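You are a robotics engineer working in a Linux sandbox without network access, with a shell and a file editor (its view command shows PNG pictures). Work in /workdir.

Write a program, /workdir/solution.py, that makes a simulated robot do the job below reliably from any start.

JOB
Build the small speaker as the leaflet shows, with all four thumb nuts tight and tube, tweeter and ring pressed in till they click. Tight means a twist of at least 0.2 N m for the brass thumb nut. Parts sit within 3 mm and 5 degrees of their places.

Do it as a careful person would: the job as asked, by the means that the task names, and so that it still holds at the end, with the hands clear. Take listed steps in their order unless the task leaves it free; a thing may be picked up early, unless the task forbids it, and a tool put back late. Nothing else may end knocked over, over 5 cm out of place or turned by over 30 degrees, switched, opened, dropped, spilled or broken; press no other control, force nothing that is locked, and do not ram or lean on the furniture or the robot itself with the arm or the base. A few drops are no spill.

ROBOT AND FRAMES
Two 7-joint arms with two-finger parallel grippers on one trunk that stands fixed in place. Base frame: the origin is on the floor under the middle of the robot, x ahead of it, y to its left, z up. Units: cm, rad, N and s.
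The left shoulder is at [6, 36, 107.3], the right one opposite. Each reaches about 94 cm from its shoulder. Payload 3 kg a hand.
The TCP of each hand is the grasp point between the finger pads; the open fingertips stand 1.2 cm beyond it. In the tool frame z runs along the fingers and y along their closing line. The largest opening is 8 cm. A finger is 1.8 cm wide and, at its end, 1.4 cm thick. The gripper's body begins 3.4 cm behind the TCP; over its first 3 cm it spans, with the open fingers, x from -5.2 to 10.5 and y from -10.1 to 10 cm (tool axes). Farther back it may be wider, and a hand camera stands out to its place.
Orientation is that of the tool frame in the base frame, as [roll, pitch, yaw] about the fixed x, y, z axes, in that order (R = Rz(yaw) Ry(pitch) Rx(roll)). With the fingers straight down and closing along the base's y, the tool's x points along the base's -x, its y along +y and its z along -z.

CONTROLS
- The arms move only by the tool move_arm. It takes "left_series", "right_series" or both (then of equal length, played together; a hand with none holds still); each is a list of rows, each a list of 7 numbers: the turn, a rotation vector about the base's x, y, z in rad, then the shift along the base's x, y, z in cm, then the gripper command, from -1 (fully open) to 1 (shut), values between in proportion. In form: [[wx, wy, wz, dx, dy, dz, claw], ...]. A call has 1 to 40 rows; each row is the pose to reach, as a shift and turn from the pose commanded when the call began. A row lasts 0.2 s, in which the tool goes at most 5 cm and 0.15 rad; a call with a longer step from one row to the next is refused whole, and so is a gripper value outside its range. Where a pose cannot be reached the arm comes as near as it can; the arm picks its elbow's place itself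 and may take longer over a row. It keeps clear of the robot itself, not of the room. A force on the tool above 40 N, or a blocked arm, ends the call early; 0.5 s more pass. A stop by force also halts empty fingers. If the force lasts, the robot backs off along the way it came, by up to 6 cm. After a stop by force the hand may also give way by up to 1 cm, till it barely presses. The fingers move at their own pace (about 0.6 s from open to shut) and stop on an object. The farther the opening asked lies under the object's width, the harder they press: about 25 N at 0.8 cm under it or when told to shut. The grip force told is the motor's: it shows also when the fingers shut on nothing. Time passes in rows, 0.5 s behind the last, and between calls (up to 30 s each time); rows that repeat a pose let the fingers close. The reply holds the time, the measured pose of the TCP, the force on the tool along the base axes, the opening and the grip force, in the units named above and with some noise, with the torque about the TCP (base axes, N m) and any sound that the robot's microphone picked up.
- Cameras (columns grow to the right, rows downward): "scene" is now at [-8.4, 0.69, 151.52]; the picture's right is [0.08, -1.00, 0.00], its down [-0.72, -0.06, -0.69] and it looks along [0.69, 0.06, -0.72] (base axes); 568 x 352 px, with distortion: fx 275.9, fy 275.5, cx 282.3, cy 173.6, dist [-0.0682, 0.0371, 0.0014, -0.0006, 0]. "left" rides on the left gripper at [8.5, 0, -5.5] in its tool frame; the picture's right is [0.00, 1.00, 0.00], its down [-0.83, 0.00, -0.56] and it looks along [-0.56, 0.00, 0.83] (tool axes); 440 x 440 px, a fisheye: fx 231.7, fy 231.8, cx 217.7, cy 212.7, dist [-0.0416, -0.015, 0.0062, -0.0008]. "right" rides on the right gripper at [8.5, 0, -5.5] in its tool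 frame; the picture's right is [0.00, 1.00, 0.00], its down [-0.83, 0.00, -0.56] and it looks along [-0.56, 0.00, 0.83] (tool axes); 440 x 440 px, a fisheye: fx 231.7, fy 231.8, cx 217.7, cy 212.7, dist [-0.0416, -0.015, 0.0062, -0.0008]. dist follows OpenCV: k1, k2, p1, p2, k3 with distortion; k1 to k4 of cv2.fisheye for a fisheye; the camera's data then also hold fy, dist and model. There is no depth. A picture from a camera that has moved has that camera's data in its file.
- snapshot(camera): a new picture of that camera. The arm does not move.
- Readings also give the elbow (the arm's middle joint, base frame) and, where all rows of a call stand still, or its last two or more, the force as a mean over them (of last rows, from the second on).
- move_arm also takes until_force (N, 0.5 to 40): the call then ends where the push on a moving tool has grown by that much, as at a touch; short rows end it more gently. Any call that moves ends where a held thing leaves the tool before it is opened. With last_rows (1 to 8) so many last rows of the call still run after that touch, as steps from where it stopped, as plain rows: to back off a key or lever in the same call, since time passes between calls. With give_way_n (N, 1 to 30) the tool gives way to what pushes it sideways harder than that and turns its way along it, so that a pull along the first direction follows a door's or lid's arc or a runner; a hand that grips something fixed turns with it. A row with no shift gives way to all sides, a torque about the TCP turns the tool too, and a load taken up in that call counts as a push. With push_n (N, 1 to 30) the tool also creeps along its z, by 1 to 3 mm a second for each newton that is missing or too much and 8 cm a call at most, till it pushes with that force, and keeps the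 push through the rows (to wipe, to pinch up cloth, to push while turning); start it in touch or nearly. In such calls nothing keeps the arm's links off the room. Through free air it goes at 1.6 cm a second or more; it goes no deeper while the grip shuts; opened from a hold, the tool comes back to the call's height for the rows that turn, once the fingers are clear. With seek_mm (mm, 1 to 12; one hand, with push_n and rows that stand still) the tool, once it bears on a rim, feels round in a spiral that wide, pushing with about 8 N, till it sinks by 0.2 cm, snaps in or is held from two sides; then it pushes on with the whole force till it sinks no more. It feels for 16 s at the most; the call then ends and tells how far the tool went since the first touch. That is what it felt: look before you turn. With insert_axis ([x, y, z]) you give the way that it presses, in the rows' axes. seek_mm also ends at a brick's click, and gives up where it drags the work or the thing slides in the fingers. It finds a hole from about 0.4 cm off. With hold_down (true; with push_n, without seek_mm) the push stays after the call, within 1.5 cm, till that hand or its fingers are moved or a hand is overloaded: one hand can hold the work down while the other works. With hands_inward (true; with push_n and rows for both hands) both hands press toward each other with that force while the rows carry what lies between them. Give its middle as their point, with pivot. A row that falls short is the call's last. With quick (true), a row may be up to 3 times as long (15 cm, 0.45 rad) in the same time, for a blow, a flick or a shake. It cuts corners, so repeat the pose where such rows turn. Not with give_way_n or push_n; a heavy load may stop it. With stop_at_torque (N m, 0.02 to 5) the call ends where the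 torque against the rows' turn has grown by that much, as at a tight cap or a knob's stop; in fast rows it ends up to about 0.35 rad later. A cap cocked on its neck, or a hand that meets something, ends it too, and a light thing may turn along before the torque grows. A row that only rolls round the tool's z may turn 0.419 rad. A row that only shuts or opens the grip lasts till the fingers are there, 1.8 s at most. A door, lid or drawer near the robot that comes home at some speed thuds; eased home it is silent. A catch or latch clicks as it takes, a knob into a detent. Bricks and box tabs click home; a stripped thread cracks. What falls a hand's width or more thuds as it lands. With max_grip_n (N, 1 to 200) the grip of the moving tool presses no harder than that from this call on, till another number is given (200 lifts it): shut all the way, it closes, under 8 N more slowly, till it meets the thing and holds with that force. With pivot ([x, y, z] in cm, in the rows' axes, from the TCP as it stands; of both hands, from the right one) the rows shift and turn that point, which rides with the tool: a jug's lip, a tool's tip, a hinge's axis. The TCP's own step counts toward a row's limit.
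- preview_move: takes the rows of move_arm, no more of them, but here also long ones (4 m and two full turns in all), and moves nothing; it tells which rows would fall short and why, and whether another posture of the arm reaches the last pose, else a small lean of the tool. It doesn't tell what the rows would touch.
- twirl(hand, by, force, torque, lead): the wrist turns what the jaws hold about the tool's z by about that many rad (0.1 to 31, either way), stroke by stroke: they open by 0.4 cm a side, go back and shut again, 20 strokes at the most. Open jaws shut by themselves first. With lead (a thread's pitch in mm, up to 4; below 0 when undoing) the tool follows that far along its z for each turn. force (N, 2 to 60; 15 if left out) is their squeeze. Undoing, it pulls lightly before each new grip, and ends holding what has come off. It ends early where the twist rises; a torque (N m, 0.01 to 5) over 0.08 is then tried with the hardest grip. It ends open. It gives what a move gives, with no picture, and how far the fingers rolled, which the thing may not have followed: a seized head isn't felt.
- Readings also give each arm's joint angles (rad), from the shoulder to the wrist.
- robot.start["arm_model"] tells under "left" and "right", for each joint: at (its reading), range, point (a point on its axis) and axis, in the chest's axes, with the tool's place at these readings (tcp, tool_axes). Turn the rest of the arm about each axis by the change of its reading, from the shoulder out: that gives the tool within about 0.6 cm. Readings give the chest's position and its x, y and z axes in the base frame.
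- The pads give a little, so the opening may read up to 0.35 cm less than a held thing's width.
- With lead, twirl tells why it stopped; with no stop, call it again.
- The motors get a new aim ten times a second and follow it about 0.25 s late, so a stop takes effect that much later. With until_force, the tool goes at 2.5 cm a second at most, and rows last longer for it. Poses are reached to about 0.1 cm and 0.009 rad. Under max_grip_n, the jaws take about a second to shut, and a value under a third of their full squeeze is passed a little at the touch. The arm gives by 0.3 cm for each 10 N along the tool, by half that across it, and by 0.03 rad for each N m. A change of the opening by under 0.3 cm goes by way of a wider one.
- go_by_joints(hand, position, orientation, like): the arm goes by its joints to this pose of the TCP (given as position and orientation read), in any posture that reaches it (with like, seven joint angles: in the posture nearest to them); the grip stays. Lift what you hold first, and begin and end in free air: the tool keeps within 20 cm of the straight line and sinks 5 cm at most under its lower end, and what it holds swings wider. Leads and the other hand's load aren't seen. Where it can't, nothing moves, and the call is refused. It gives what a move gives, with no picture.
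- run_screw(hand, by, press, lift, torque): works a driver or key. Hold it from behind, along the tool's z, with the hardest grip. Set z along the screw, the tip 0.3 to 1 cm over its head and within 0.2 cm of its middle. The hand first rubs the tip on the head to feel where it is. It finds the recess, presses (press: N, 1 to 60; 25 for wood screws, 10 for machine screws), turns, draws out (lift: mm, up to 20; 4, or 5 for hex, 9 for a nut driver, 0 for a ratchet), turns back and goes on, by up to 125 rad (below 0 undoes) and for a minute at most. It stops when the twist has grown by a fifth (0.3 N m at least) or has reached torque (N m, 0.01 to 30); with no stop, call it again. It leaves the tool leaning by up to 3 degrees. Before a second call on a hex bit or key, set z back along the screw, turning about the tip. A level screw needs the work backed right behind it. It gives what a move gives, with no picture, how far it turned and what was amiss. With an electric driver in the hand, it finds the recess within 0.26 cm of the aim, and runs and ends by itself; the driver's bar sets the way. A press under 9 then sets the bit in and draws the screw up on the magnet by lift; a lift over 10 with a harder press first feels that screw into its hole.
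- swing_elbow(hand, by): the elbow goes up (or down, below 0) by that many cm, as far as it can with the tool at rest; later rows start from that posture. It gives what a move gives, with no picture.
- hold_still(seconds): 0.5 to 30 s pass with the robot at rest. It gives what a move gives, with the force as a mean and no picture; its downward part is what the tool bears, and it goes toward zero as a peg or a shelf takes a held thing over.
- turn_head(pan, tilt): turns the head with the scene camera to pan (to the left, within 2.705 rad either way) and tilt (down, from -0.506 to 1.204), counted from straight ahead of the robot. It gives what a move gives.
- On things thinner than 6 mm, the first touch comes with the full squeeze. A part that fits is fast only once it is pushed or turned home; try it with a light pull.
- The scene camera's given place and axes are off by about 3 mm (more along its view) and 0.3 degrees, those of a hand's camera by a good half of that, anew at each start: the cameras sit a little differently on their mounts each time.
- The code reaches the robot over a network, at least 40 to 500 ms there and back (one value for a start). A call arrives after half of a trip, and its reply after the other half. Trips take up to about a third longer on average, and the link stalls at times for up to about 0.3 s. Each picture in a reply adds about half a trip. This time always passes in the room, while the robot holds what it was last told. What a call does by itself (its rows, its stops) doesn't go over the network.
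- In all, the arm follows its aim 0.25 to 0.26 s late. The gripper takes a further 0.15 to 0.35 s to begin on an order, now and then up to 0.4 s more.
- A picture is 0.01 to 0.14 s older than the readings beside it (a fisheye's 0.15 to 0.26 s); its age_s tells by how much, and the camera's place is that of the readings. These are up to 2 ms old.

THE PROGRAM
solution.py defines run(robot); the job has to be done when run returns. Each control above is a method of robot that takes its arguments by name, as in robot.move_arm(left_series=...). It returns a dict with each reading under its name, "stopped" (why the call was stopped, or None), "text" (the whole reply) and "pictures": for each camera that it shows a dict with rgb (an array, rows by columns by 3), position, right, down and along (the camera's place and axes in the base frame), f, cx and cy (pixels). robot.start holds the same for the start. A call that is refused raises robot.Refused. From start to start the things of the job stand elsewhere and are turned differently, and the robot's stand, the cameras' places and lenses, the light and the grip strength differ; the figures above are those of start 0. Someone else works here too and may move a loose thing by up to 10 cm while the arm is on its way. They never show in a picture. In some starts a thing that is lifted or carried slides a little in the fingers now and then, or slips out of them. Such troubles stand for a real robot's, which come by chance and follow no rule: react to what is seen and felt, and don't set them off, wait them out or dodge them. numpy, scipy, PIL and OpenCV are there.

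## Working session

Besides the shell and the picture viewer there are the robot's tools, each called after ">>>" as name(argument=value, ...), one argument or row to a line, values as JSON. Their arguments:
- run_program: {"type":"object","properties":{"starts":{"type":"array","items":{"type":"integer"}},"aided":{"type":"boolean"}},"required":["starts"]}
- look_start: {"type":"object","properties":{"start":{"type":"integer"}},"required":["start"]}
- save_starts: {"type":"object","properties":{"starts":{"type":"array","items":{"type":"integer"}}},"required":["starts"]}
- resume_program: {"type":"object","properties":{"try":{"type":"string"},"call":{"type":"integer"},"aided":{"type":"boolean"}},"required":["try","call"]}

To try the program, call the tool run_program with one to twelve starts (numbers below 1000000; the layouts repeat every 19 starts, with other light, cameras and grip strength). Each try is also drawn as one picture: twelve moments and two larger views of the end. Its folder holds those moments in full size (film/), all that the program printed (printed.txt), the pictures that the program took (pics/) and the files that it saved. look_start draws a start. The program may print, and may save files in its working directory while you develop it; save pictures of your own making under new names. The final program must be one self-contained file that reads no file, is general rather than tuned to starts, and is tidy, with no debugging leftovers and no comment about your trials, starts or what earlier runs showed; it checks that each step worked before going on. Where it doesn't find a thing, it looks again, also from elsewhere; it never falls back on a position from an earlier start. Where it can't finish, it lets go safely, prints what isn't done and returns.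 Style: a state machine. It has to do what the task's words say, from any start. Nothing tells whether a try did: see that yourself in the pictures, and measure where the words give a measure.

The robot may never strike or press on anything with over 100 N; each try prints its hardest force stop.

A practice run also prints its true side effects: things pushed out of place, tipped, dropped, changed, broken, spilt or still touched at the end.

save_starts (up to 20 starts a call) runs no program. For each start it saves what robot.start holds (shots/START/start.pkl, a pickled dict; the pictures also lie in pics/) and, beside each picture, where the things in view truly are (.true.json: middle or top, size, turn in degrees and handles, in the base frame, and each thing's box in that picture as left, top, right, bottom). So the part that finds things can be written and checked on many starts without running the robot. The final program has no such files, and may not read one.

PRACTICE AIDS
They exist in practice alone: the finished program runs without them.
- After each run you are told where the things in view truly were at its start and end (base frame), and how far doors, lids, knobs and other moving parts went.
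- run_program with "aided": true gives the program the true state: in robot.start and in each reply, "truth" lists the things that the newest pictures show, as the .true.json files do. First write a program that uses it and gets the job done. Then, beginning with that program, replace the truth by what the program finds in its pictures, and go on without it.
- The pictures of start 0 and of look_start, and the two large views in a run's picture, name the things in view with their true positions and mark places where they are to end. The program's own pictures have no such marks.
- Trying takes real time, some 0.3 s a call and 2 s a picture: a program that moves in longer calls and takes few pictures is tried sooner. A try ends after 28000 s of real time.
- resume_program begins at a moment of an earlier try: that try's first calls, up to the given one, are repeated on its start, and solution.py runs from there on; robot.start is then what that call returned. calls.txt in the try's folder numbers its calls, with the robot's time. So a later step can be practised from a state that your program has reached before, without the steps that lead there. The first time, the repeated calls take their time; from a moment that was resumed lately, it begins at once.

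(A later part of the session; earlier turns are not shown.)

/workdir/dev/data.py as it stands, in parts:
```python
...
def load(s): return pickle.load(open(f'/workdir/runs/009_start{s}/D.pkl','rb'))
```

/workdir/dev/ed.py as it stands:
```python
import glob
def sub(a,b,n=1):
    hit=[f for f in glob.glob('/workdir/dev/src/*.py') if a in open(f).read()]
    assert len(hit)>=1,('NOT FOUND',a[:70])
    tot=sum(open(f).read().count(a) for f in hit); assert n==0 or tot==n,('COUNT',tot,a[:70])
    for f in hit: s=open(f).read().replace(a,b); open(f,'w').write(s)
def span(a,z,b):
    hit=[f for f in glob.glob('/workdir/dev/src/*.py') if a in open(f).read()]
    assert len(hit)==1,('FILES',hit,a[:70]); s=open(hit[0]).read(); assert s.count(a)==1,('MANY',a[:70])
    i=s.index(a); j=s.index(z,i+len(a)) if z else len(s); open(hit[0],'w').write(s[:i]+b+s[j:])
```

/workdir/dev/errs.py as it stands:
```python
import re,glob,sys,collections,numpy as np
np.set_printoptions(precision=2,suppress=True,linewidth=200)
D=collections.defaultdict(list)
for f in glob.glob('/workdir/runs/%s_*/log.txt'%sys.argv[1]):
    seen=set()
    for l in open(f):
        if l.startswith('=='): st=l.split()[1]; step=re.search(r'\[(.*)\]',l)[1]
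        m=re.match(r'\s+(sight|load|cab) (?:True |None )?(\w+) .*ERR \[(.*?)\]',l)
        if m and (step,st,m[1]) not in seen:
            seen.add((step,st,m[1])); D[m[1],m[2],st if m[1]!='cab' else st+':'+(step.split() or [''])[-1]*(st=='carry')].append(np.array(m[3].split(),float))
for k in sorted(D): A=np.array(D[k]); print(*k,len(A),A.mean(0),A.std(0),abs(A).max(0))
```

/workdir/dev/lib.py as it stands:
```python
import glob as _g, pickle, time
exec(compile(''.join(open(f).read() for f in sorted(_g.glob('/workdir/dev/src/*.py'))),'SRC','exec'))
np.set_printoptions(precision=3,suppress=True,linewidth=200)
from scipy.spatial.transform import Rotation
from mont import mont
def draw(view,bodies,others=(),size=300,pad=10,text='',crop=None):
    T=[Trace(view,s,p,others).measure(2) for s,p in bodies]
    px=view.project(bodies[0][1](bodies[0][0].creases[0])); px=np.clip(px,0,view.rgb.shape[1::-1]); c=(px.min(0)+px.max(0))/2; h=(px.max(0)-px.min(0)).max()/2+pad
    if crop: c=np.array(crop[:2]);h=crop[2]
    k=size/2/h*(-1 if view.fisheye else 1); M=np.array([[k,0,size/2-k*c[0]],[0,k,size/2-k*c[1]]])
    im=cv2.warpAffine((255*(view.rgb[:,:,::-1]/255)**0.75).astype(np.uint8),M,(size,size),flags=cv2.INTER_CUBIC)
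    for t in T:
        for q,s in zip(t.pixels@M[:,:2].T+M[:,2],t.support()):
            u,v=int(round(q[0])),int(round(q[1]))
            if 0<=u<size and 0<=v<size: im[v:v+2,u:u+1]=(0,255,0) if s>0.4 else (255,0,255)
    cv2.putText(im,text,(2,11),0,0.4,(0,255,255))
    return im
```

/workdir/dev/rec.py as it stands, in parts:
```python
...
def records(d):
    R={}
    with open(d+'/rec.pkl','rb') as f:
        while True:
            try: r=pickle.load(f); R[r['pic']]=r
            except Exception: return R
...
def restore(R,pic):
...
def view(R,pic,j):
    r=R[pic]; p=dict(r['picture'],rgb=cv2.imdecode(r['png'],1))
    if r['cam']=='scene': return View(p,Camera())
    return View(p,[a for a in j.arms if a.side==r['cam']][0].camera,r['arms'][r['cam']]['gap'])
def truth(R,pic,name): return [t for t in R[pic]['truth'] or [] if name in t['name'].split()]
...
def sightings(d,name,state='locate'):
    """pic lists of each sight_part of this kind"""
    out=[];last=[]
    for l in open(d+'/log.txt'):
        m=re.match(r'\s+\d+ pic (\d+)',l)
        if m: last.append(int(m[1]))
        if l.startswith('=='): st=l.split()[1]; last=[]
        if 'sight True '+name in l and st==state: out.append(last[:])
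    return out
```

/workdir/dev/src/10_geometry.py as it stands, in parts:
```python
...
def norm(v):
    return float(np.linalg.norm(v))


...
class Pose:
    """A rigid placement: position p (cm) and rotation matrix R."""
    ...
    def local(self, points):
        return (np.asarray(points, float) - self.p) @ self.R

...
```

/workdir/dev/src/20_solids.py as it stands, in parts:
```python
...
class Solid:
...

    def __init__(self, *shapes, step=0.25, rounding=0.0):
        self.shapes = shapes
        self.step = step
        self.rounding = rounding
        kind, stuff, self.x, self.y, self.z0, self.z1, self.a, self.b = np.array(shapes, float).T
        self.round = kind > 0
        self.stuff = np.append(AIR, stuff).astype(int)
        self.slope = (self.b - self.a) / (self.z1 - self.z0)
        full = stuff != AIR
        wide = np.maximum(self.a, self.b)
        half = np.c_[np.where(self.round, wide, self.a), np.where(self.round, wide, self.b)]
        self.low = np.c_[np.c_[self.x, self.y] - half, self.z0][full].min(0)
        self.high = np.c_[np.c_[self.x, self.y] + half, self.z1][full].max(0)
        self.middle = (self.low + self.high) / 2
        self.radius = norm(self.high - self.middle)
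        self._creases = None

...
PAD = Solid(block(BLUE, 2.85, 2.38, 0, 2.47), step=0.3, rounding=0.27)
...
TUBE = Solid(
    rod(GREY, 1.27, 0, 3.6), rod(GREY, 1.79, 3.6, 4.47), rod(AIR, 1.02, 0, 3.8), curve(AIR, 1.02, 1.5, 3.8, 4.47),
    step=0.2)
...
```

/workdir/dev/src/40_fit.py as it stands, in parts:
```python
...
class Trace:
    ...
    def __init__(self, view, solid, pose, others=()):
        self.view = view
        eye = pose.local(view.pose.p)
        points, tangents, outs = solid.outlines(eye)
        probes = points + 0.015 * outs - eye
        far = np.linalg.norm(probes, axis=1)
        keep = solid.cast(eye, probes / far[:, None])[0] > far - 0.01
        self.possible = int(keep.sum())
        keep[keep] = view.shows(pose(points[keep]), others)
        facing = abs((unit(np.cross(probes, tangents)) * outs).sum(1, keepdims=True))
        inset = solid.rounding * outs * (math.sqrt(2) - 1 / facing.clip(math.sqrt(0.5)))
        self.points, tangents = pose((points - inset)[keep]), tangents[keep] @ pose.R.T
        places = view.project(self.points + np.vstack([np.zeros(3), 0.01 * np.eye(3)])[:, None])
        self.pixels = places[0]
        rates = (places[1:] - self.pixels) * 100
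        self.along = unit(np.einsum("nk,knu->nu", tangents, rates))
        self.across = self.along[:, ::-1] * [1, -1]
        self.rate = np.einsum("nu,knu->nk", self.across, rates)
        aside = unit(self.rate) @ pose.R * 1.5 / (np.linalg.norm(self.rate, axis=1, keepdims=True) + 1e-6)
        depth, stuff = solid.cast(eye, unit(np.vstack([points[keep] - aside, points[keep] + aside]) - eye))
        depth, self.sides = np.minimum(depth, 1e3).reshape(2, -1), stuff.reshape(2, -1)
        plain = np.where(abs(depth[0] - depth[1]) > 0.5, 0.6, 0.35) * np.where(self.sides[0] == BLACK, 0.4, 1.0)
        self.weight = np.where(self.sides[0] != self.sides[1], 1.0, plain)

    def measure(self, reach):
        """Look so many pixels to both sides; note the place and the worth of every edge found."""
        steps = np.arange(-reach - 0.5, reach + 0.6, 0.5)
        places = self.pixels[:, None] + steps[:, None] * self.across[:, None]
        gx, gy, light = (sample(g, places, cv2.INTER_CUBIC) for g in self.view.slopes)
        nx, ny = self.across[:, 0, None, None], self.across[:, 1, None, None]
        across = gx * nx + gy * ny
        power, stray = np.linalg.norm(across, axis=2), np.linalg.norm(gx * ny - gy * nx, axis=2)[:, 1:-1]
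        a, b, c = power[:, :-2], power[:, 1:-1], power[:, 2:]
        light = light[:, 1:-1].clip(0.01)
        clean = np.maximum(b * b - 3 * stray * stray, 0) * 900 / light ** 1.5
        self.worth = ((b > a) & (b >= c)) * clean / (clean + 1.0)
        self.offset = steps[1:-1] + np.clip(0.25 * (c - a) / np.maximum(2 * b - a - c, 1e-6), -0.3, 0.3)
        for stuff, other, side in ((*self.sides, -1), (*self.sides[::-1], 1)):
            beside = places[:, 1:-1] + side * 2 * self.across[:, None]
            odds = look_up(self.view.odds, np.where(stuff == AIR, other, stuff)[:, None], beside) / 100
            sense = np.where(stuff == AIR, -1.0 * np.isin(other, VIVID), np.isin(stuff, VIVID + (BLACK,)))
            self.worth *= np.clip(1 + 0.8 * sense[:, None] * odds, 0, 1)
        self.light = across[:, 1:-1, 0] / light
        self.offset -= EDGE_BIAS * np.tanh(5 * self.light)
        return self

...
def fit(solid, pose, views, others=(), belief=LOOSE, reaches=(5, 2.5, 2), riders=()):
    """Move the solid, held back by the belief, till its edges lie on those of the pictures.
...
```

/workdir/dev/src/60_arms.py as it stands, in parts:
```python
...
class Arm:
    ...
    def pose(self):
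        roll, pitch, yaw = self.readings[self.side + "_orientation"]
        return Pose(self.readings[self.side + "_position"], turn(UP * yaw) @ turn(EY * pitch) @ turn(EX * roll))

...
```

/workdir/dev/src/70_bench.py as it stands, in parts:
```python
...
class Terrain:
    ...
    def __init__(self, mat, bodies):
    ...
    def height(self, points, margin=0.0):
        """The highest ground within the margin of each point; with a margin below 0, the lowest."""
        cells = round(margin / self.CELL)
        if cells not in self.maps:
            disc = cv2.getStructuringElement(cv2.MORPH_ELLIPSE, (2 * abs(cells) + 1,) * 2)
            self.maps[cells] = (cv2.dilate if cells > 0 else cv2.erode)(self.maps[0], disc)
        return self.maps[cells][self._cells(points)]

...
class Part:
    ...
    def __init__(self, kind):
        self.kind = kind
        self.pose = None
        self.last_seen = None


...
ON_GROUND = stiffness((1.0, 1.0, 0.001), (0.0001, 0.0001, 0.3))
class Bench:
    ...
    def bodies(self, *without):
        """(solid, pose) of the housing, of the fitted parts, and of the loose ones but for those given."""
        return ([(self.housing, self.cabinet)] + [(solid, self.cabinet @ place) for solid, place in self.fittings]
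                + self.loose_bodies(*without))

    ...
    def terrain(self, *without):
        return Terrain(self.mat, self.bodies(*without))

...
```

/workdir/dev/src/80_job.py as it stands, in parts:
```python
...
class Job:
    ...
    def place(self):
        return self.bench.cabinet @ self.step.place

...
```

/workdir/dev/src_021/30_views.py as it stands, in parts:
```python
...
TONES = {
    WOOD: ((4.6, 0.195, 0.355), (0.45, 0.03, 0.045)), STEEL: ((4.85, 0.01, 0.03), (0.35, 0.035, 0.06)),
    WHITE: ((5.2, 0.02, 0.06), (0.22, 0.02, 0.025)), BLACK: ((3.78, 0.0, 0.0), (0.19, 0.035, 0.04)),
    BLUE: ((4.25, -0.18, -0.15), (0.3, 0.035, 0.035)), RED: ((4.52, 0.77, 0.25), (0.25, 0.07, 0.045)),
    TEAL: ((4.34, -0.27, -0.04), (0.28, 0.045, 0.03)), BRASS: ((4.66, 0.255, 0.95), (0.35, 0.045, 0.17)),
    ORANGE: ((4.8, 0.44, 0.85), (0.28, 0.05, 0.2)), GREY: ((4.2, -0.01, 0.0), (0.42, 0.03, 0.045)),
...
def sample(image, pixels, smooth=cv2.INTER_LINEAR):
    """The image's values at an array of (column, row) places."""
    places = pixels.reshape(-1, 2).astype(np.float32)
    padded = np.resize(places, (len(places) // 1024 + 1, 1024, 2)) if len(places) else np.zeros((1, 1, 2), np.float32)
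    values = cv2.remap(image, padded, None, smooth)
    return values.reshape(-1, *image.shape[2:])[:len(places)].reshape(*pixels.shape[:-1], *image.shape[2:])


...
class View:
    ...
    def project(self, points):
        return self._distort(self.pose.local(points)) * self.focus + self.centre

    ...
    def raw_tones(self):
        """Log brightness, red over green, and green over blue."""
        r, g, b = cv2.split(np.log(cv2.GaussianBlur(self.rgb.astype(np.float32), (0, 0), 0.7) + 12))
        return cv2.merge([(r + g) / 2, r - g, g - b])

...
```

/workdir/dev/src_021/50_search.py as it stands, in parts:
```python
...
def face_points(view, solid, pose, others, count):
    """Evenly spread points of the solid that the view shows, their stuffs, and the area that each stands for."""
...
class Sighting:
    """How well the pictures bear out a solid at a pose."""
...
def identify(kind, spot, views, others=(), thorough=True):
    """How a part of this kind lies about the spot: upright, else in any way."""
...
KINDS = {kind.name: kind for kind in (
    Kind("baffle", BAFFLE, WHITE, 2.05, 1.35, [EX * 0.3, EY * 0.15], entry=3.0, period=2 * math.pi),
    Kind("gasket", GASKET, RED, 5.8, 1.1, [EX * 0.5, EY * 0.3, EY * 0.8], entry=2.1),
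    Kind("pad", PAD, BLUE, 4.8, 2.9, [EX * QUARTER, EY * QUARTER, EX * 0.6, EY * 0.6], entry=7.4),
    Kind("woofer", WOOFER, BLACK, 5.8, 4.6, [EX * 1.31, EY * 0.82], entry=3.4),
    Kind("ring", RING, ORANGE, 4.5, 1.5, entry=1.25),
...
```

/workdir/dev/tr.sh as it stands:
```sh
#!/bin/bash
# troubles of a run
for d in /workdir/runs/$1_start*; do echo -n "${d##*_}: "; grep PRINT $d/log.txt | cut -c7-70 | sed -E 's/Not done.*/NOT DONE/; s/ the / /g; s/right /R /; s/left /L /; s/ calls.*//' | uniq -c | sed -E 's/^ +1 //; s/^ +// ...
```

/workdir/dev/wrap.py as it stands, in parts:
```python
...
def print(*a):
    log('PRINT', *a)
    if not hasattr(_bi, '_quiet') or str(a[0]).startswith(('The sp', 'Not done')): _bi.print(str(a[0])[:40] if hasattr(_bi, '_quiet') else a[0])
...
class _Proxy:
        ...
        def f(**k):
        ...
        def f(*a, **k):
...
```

```bash
cd /workdir/dev; cat > t_pad4.py <<'E'
from rec import *
C=pickle.load(open('/tmp/pads.pkl','rb'))
def slopes(v,g,w):
    light = cv2.GaussianBlur((v.rgb.astype(np.float32) / 255) ** g, (0, 0), 0.6)
    light = cv2.transform(light, np.array([[0.35, 0.5, 0.15], [1, -1, 0], [0.5, 0.5, -1]]))
    v._slopes = [cv2.Scharr(light*np.float32(w), cv2.CV_32F, *order, scale=1 / 32) for order in ((1, 0), (0, 1))]+[light[..., 0] + 0.01]
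T0=TONES[BLUE]; T1=((4.1,-0.16,-0.13),(0.35,0.04,0.04))
for label,tone,g,w,r in (('base',T0,2.2,(1,1,1),.27),('tone',T1,2.2,(1,1,1),.27),('g1',T1,1.2,(1,1,1),.27),('chroma',T1,1.2,(.3,1.5,1.5),.27),('chroma.1',T1,1.2,(.3,1.5,1.5),.1),('chroma2.2',T1,2.2,(.5,3,3),.27)):
    TONES[BLUE]=tone; PAD.rounding=r; res=[]
    for name,R,t in C:
        if t['tilt']>2: continue
        p=next(iter(R)); j=restore(R,p); v=view(R,p,j); slopes(v,g,w); O=j.bench.bodies(j.part)
        c=np.array(t['centre']); cab=truth(R,p,'cabinet')[0]
        S=Sighting(PAD,fit(PAD,j.place,[v],O,ON_GROUND,(9,5,3,2)),[v],O)
        e=(S.middle-j.bench.cabinet.p)-(c-cab['centre'])
        res.append([e[0],e[1]*np.sign(j.step.place.p[1]),S.edges,S.colour])
    res=np.array(res); print(label,len(res),res.mean(0),res.std(0),res.min(0),res.max(0)[:2])
E
OMP_NUM_THREADS=1 python t_pad4.py
```

```text
base 71 [-0.022  0.009  0.49   0.885] [0.12  0.103 0.102 0.023] [-0.182 -0.149  0.251  0.804] [0.368 0.352]
tone 71 [-0.046  0.012  0.52   0.909] [0.087 0.103 0.098 0.021] [-0.187 -0.135  0.28   0.845] [0.249 0.353]
g1 71 [-0.035  0.026  0.686  0.908] [0.058 0.102 0.083 0.022] [-0.138 -0.136  0.466  0.839] [0.227 0.361]
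chroma 71 [-0.028  0.039  0.691  0.908] [0.051 0.1   0.081 0.022] [-0.143 -0.101  0.449  0.84 ] [0.084 0.368]
chroma.1 71 [-0.038  0.043  0.667  0.908] [0.051 0.099 0.087 0.021] [-0.152 -0.1    0.415  0.84 ] [0.071 0.368]
chroma2.2 71 [-0.055  0.017  0.599  0.909] [0.061 0.102 0.094 0.021] [-0.193 -0.127  0.394  0.84 ] [0.115 0.35 ]
```

```bash
cd /workdir/dev; sed -i 's/^for label,tone,g,w,r in .*/for label,tone,g,w,r in (("g1",T1,1.2,(1,1,1),.27),):/; s/^        res.append(\(.*\))$/        res.append(\1)\n        if abs(e[:2]).max()>0.14: print(name,p,e[:2],"pad",(S.middle-c)[:2],"true off",(c-cab["centre"])[:2],"%.2f"%S.edges)/' t_pad4.py; OMP_NUM_THREADS=1 python t_pad4.py; python errs.py 025
```

```text
/021_start0 28 [-0.058  0.158] pad [-0.058 -0.1  ] true off [-0.1  8.3] 0.65
/021_start1 43 [-0.013 -0.172] pad [0.016 0.014] true off [-0.4 -8.2] 0.73
021_start12 32 [-0.017  0.265] pad [-0.01  -0.014] true off [-0.1  8.2] 0.72
021_start13 34 [-0.138 -0.181] pad [-0.075  0.036] true off [ 0.1 -8.3] 0.73
021_start14 33 [-0.137 -0.361] pad [-0.039 -0.067] true off [ 0.  -8.2] 0.81
021_start17 33 [-0.114  0.156] pad [0.014 0.055] true off [-0.1  8.3] 0.71
/021_start2 30 [-0.091  0.317] pad [-0.051 -0.008] true off [-0.1  8.2] 0.78
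/021_start3 34 [-0.123  0.276] pad [-0.105  0.02 ] true off [0.3 8.2] 0.80
/021_start4 33 [-0.056 -0.237] pad [0.012 0.024] true off [-0.1 -8.2] 0.60
/021_start5 39 [-0.081  0.229] pad [0.05  0.027] true off [-0.3  8.3] 0.77
/021_start5 43 [ 0.032 -0.152] pad [0.068 0.027] true off [ 0.  -8.2] 0.75
025_start11 29 [ 0.227 -0.019] pad [0.183 0.014] true off [-0.2  8.5] 0.47
g1 71 [-0.035  0.026  0.686  0.908] [0.058 0.102 0.083 0.022] [-0.138 -0.136  0.466  0.839] [0.227 0.361]
cab cabinet carry:baffle 12 [-0.   -0.03  0.  ] [0.05 0.05 0.02] [0.11 0.11 0.03]
cab cabinet carry:board 12 [ 0.03 -0.    0.  ] [0.05 0.06 0.02] [0.12 0.11 0.03]
cab cabinet carry:gasket 24 [ 0.03 -0.    0.  ] [0.05 0.06 0.02] [0.14 0.14 0.03]
cab cabinet carry:nut 21 [-0.05  0.    0.  ] [0.08 0.07 0.02] [0.17 0.14 0.03]
cab cabinet carry:pad 24 [0.01 0.   0.  ] [0.05 0.06 0.02] [0.12 0.15 0.03]
cab cabinet carry:ring 3 [-0.05  0.01  0.  ] [0.04 0.   0.02] [0.11 0.01 0.03]
cab cabinet carry:tube 3 [-0.08 -0.02  0.  ] [0.03 0.02 0.02] [0.12 0.04 0.03]
cab cabinet carry:tweeter 3 [-0.1   0.01  0.  ] [0.03 0.01 0.02] [0.13 0.02 0.03]
cab cabinet carry:woofer 23 [-0.02 -0.03  0.  ] [0.09 0.09 0.02] [0.16 0.17 0.03]
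cab cabinet check: 124 [-0.02 -0.01  0.  ] [0.06 0.06 0.02] [0.18 0.17 0.03]
cab cabinet search: 11 [-0.06 -0.02  0.  ] [0.04 0.07 0.02] [0.14 0.14 0.03]
cab cabinet slide_cabinet: 36 [-0.02 -0.03  0.  ] [0.06 0.05 0.02] [0.16 0.16 0.03]
cab cabinet survey: 12 [ 0.01 -0.04  0.  ] [0.04 0.04 0.03] [0.08 0.12 0.08]
load baffle carry 12 [-0.01 -0.   -0.01] [0.04 0.06 0.03] [0.08 0.11 0.07]
load board carry 12 [ 0.05  0.03 -0.01] [0.05 0.03 0.04] [0.15 0.08 0.08]
load board set_down 2 [0.01 0.04 0.01] [0.03 0.04 0.04] [0.04 0.09 0.05]
load gasket carry 24 [ 0.05  0.02 -0.03] [0.05 0.03 0.05] [0.16 0.07 0.15]
load nut carry 21 [ 0.05 -0.01 -0.02] [0.11 0.05 0.09] [0.46 0.16 0.25]
load nut finish 6 [ 0.04 -0.03 -0.09] [0.05 0.02 0.07] [0.11 0.04 0.21]
load nut set_down 9 [ 0.18  0.05 -0.06] [0.25 0.17 0.22] [0.73 0.45 0.38]
load pad carry 24 [-0.01  0.02  0.01] [0.04 0.04 0.06] [0.08 0.09 0.1 ]
load pad set_down 1 [-0.02 -0.04  0.03] [0. 0. 0.] [0.02 0.04 0.03]
load ring carry 3 [ 0.06  0.04 -0.08] [0.04 0.02 0.05] [0.09 0.06 0.14]
load tube carry 3 [ 0.05  0.   -0.02] [0.01 0.04 0.03] [0.06 0.06 0.06]
load tube set_down 2 [ 0.06  0.03 -0.12] [0.04 0.03 0.08] [0.1  0.06 0.2 ]
load tweeter carry 3 [0.06 0.03 0.01] [0.02 0.03 0.03] [0.08 0.07 0.04]
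load woofer carry 23 [ 0.05  0.03 -0.  ] [0.03 0.03 0.04] [0.1  0.08 0.08]
load woofer set_down 7 [ 0.03  0.03 -0.02] [0.04 0.04 0.06] [0.07 0.07 0.1 ]
sight baffle locate 12 [-0.01 -0.02  0.04] [0.04 0.04 0.03] [0.1  0.09 0.1 ]
sight board check 10 [-0.03  0.01  0.04] [0.05 0.04 0.05] [0.11 0.08 0.14]
sight board locate 12 [-0.03 -0.01  0.01] [0.04 0.04 0.03] [0.11 0.1  0.06]
sight gasket locate 22 [-0.01 -0.01  0.06] [0.04 0.03 0.03] [0.1  0.06 0.13]
sight nut check 9 [-0.05  0.16 -0.1 ] [0.04 0.04 0.05] [0.12 0.22 0.19]
sight nut locate 21 [-0.02 -0.02 -0.02] [0.05 0.03 0.07] [0.1  0.09 0.3 ]
sight pad check 5 [ 0.01  0.07 -0.25] [0.11 0.16 0.25] [0.17 0.33 0.54]
sight pad locate 24 [-0.03 -0.01  0.03] [0.04 0.04 0.03] [0.1  0.12 0.08]
sight ring locate 3 [-0.05 -0.03  0.  ] [0.04 0.   0.05] [0.1  0.03 0.06]
sight tube locate 3 [-0.04 -0.05 -0.  ] [0.04 0.01 0.07] [0.08 0.06 0.1 ]
sight tweeter locate 3 [0.02 0.   0.05] [0.05 0.02 0.02] [0.09 0.03 0.07]
sight woofer locate 26 [ 0.02 -0.01  0.02] [0.04 0.04 0.02] [0.09 0.08 0.04]
```

```bash
cd /workdir; awk '/\[tube\]/{c=1} /\[tweeter\]/{c=0} c' runs/025_start14/log.txt | grep -E "^== (locate|search|pick|set_d|carry)|PRINT|sight|pic|part tube|load" | sed -E 's/ +/ /g; s/ cpu.*//; s/\[ /[/g; s/ [0-9]+ pic/ p/; s/sight True//; s/ \[tube\] t[0-9]+//' | tr -d '\n' | sed 's/==/\n/g' | cut -c1-250; grep "part tube" runs/025_start14/log.txt | head -1;  echo; dev/tr.sh 025 | head -1 | cut -c180-
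```

```text
 locate p 81 left p 82 left  tube [54.18 42.57 74.17] yaw102 tilt81.5 ERR [0.01 -0.03 -0.1 ] tilt 82 dyaw 21
 pick
 set_down p 83 left load tube [54.09 42.66 75.97] yaw86 tilt81.5 ERR [0.01 0.06 -0.2 ] tilt 82 dyaw 4 held [2.59 -0.01 4.12] [-0.61 0. -0.79]
 locate p 84 left p 85 left sight False PRINT tube: the tube is not where it was
 search p 86 left p 87 left part tube [53.85 33.12 73.8 ] yaw-0 tilt0.5
 locate p 88 left p 89 left sight False PRINT tube: the tube is not where it was
 search p 90 left p 91 left part tube [53.86 33.14 73.79] yaw-0 tilt0.4
 locate p 92 left p 93 left sight False PRINT tube: the tube is not where it was
 search p 94 left p 95 left part tube [53.86 33.12 73.83] yaw-0 tilt0.4
 locate p 96 left p 97 left sight False PRINT tube: the tube is not where it was
 search p 98 left p 99 left part tube [53.85 33.14 73.77] yaw-0 tilt0.3
 locate p 100 left p 101 left  tube [53.85 33.15 73.77] yaw0 tilt0.0 ERR [-0.05 -0.05 0. ] tilt 0 dyaw 18
 pick
 carry p 102 left load tube [63.97 0.38 83.6 ] yaw-157 tilt0.3 ERR [0.06 -0.01 -0.06] tilt 0 dyaw -20 held [0.03 0.02 5.07] [0. -0. -1.] p 103 left
      part tube [54.18 42.54 74.1 ] yaw104 tilt81.9

to its place;L woofer: woofer is not where it was;R front nut: part does not sit in its place;3 R front nut: nut does not find its stud;The speaker is built.;t 1409; slides 4 setdowns 4 nudges 9 seeks 6 snap snap snap 
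```

```bash
cd /workdir/dev; cat > t_w.py <<'E'
from rec import *
R=records('/workdir/runs/025_start14'); ims=[]
for pics in ((84,85),(88,89),(100,101)):
    j=restore(R,pics[0]); V=[view(R,p,j) for p in pics]; O=j.bench.bodies(j.part)
    P=fit(TUBE,Pose([53.9,33.2,73.8]),V,O)
    for VV in (V,V[:1],V[1:]):
        S=Sighting(TUBE,P,VV,O); print(pics,len(VV),'%.1f e%.2f c%.2f s%.2f t%.0f'%(S.score,S.edges,S.colour,S.shown,math.degrees(S.pose.tilt)))
    for v in V:
        ims.append(draw(v,[(TUBE,P)],size=300,pad=25))
        pts,st,_,_=face_points(v,TUBE,P,O,36); T=sample(v.raw_tones()-v.camera.white.astype(np.float32),v.project(pts)); print(np.percentile(T,(10,50,90),axis=0).T.round(2).ravel())
cv2.imwrite('/tmp/m.png',np.vstack([np.hstack(ims[0::2]),np.hstack(ims[1::2])]))
E
OMP_NUM_THREADS=1 python t_w.py
```

```text
(84, 85) 2 20.6 e0.35 c1.00 s2.00 t1
(84, 85) 1 10.6 e0.37 c1.00 s1.00 t1
(84, 85) 1 9.9 e0.32 c1.00 s1.00 t1
[ 3.44  4.1   4.32 -0.03 -0.01 -0.   -0.02 -0.    0.01]
[ 3.42  4.07  4.29 -0.03 -0.01 -0.   -0.02 -0.01  0.  ]
(88, 89) 2 22.1 e0.37 c1.00 s2.00 t1
(88, 89) 1 9.8 e0.37 c1.00 s1.00 t1
(88, 89) 1 12.4 e0.37 c1.00 s1.00 t1
[ 3.5   4.16  4.39 -0.03 -0.01 -0.   -0.02 -0.    0.01]
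[ 3.37  4.01  4.26 -0.03 -0.01  0.   -0.02 -0.    0.01]
(100, 101) 2 23.6 e0.40 c1.00 s2.00 t1
(100, 101) 1 9.4 e0.35 c1.00 s1.00 t1
(100, 101) 1 14.3 e0.44 c1.00 s1.00 t1
[ 3.45  4.12  4.32 -0.03 -0.01 -0.   -0.02 -0.01  0.  ]
[ 3.38  4.05  4.27 -0.03 -0.01 -0.   -0.02 -0.01  0.01]
```

View /tmp/m.png

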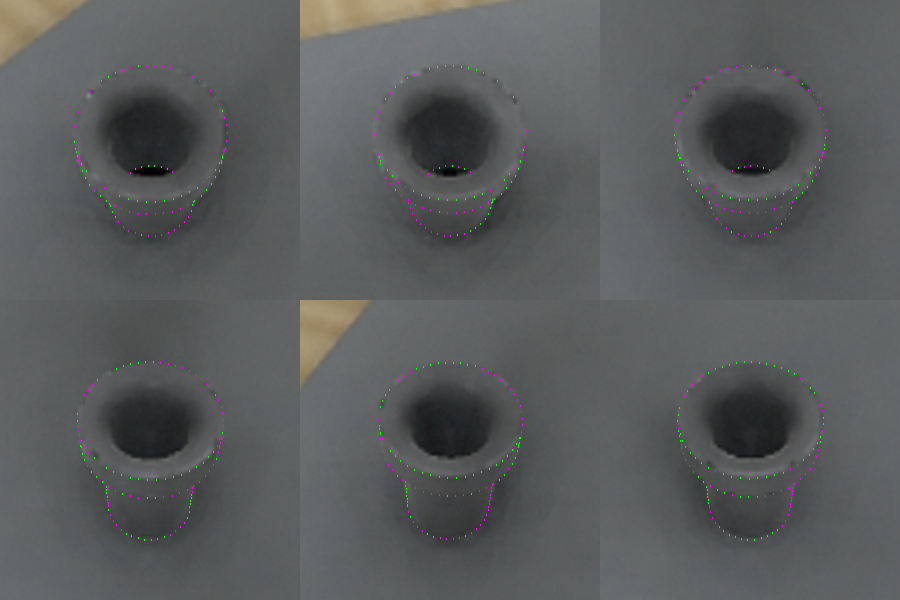

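```bash
cd /workdir/dev; python - <<'E'
from ed import *
sub('''def __init__(self, *shapes, step=0.25, rounding=0.0):
        self.shapes = shapes
        self.step = step
        self.rounding = rounding
''','''def __init__(self, *shapes, step=0.25, rounding=0.0, faintness=1.0):
        self.shapes = shapes
        self.step = step
        self.rounding = rounding
        self.faintness = faintness
''')
sub('''        self.view = view
        eye = pose.local(view.pose.p)
        points, tangents, outs''','''        self.view = view
        self.gain = 900 * solid.faintness
        eye = pose.local(view.pose.p)
        points, tangents, outs''')
sub('0) * 900 / light','0) * self.gain / light')
sub('BLUE: ((4.25, -0.18, -0.15), (0.3, 0.035, 0.035))','BLUE: ((4.15, -0.17, -0.14), (0.35, 0.04, 0.04))')
E
sed -i 's/^for label,tone,g,w,r in .*/for label,tone,g,w,r in ((1,T0,2.2,(1,1,1),.27),(4,T0,2.2,(1,1,1),.27),(8,T0,2.2,(1,1,1),.27),(8,T0,2.2,(1,1,1),.35)):/; s/PAD.rounding=r;/PAD.rounding=r; PAD.faintness=label;/; /if abs(e/d; s/e=(S.middle-j.bench.cabinet.p)-(c-cab..centre..)/e=S.middle-c/' t_pad4.py; OMP_NUM_THREADS=1 python t_pad4.py &
cat > t_tube.py <<'E'
from rec import *
C=[]
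for d,sets in (('025_start14',((84,85),(88,89),(81,82),(86,87))),('025_start15',None),('025_start0',None),('021_start4',None)):
    d='/workdir/runs/'+d; R=records(d)
    for pics in sets or sightings(d,'tube')[:1]:
        j=restore(R,pics[0]); C.append((j,[view(R,p,j) for p in pics],truth(R,pics[-1],'tube')[0]))
for g in (1,2,4):
    TUBE.faintness=g; a=[];b=[]
    for j,V,t in C:
        O=j.bench.bodies(j.part); c=np.array(t['centre']); ter=j.bench.terrain(j.part)
        S=identify(KINDS['tube'],np.append(c[:2],ter.height(c)),V,O); a.append((S.edges,norm(S.middle-c)))
        F=[identify(KINDS['tube'],np.append((c+o)[:2],ter.height(c+o)),V,O) for o in ([6,0,0],[0,6,0],[-5,-3,0],[0,-6,0])]
        b.append(max(f.edges*(f.colour>0.68) for f in F))
    print(g,np.array(a).T.round(2).ravel(),'false',np.array(b).round(2))
E
OMP_NUM_THREADS=1 python t_tube.py; wait
```

```text
1 71 [-0.032 -0.034  0.513  0.904] [0.083 0.05  0.098 0.021] [-0.16  -0.136  0.28   0.835] [0.265 0.072]
4 71 [-0.029 -0.035  0.566  0.904] [0.085 0.05  0.091 0.022] [-0.16  -0.133  0.359  0.835] [0.266 0.072]
8 71 [-0.025 -0.035  0.578  0.904] [0.091 0.05  0.09  0.022] [-0.161 -0.136  0.382  0.835] [0.265 0.073]
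8 71 [-0.016 -0.042  0.591  0.903] [0.087 0.05  0.087 0.022] [-0.148 -0.15   0.388  0.826] [0.264 0.067]
1 [0.29 0.31 0.72 0.7  0.51 0.64 0.39 0.33 0.25 0.1  0.11 0.06 0.05 0.05] false [0.17 0.21 0.34 0.32 0.24 0.2  0.16]
2 [0.36 0.37 0.74 0.74 0.57 0.68 0.45 0.3  0.25 0.1  0.11 0.06 0.05 0.05] false [0.21 0.25 0.25 0.34 0.26 0.22 0.2 ]
4 [0.41 0.42 0.76 0.76 0.62 0.69 0.5  0.33 0.24 0.1  0.11 0.06 0.08 0.05] false [0.22 0.28 0.25 0.34 0.28 0.23 0.28]
```

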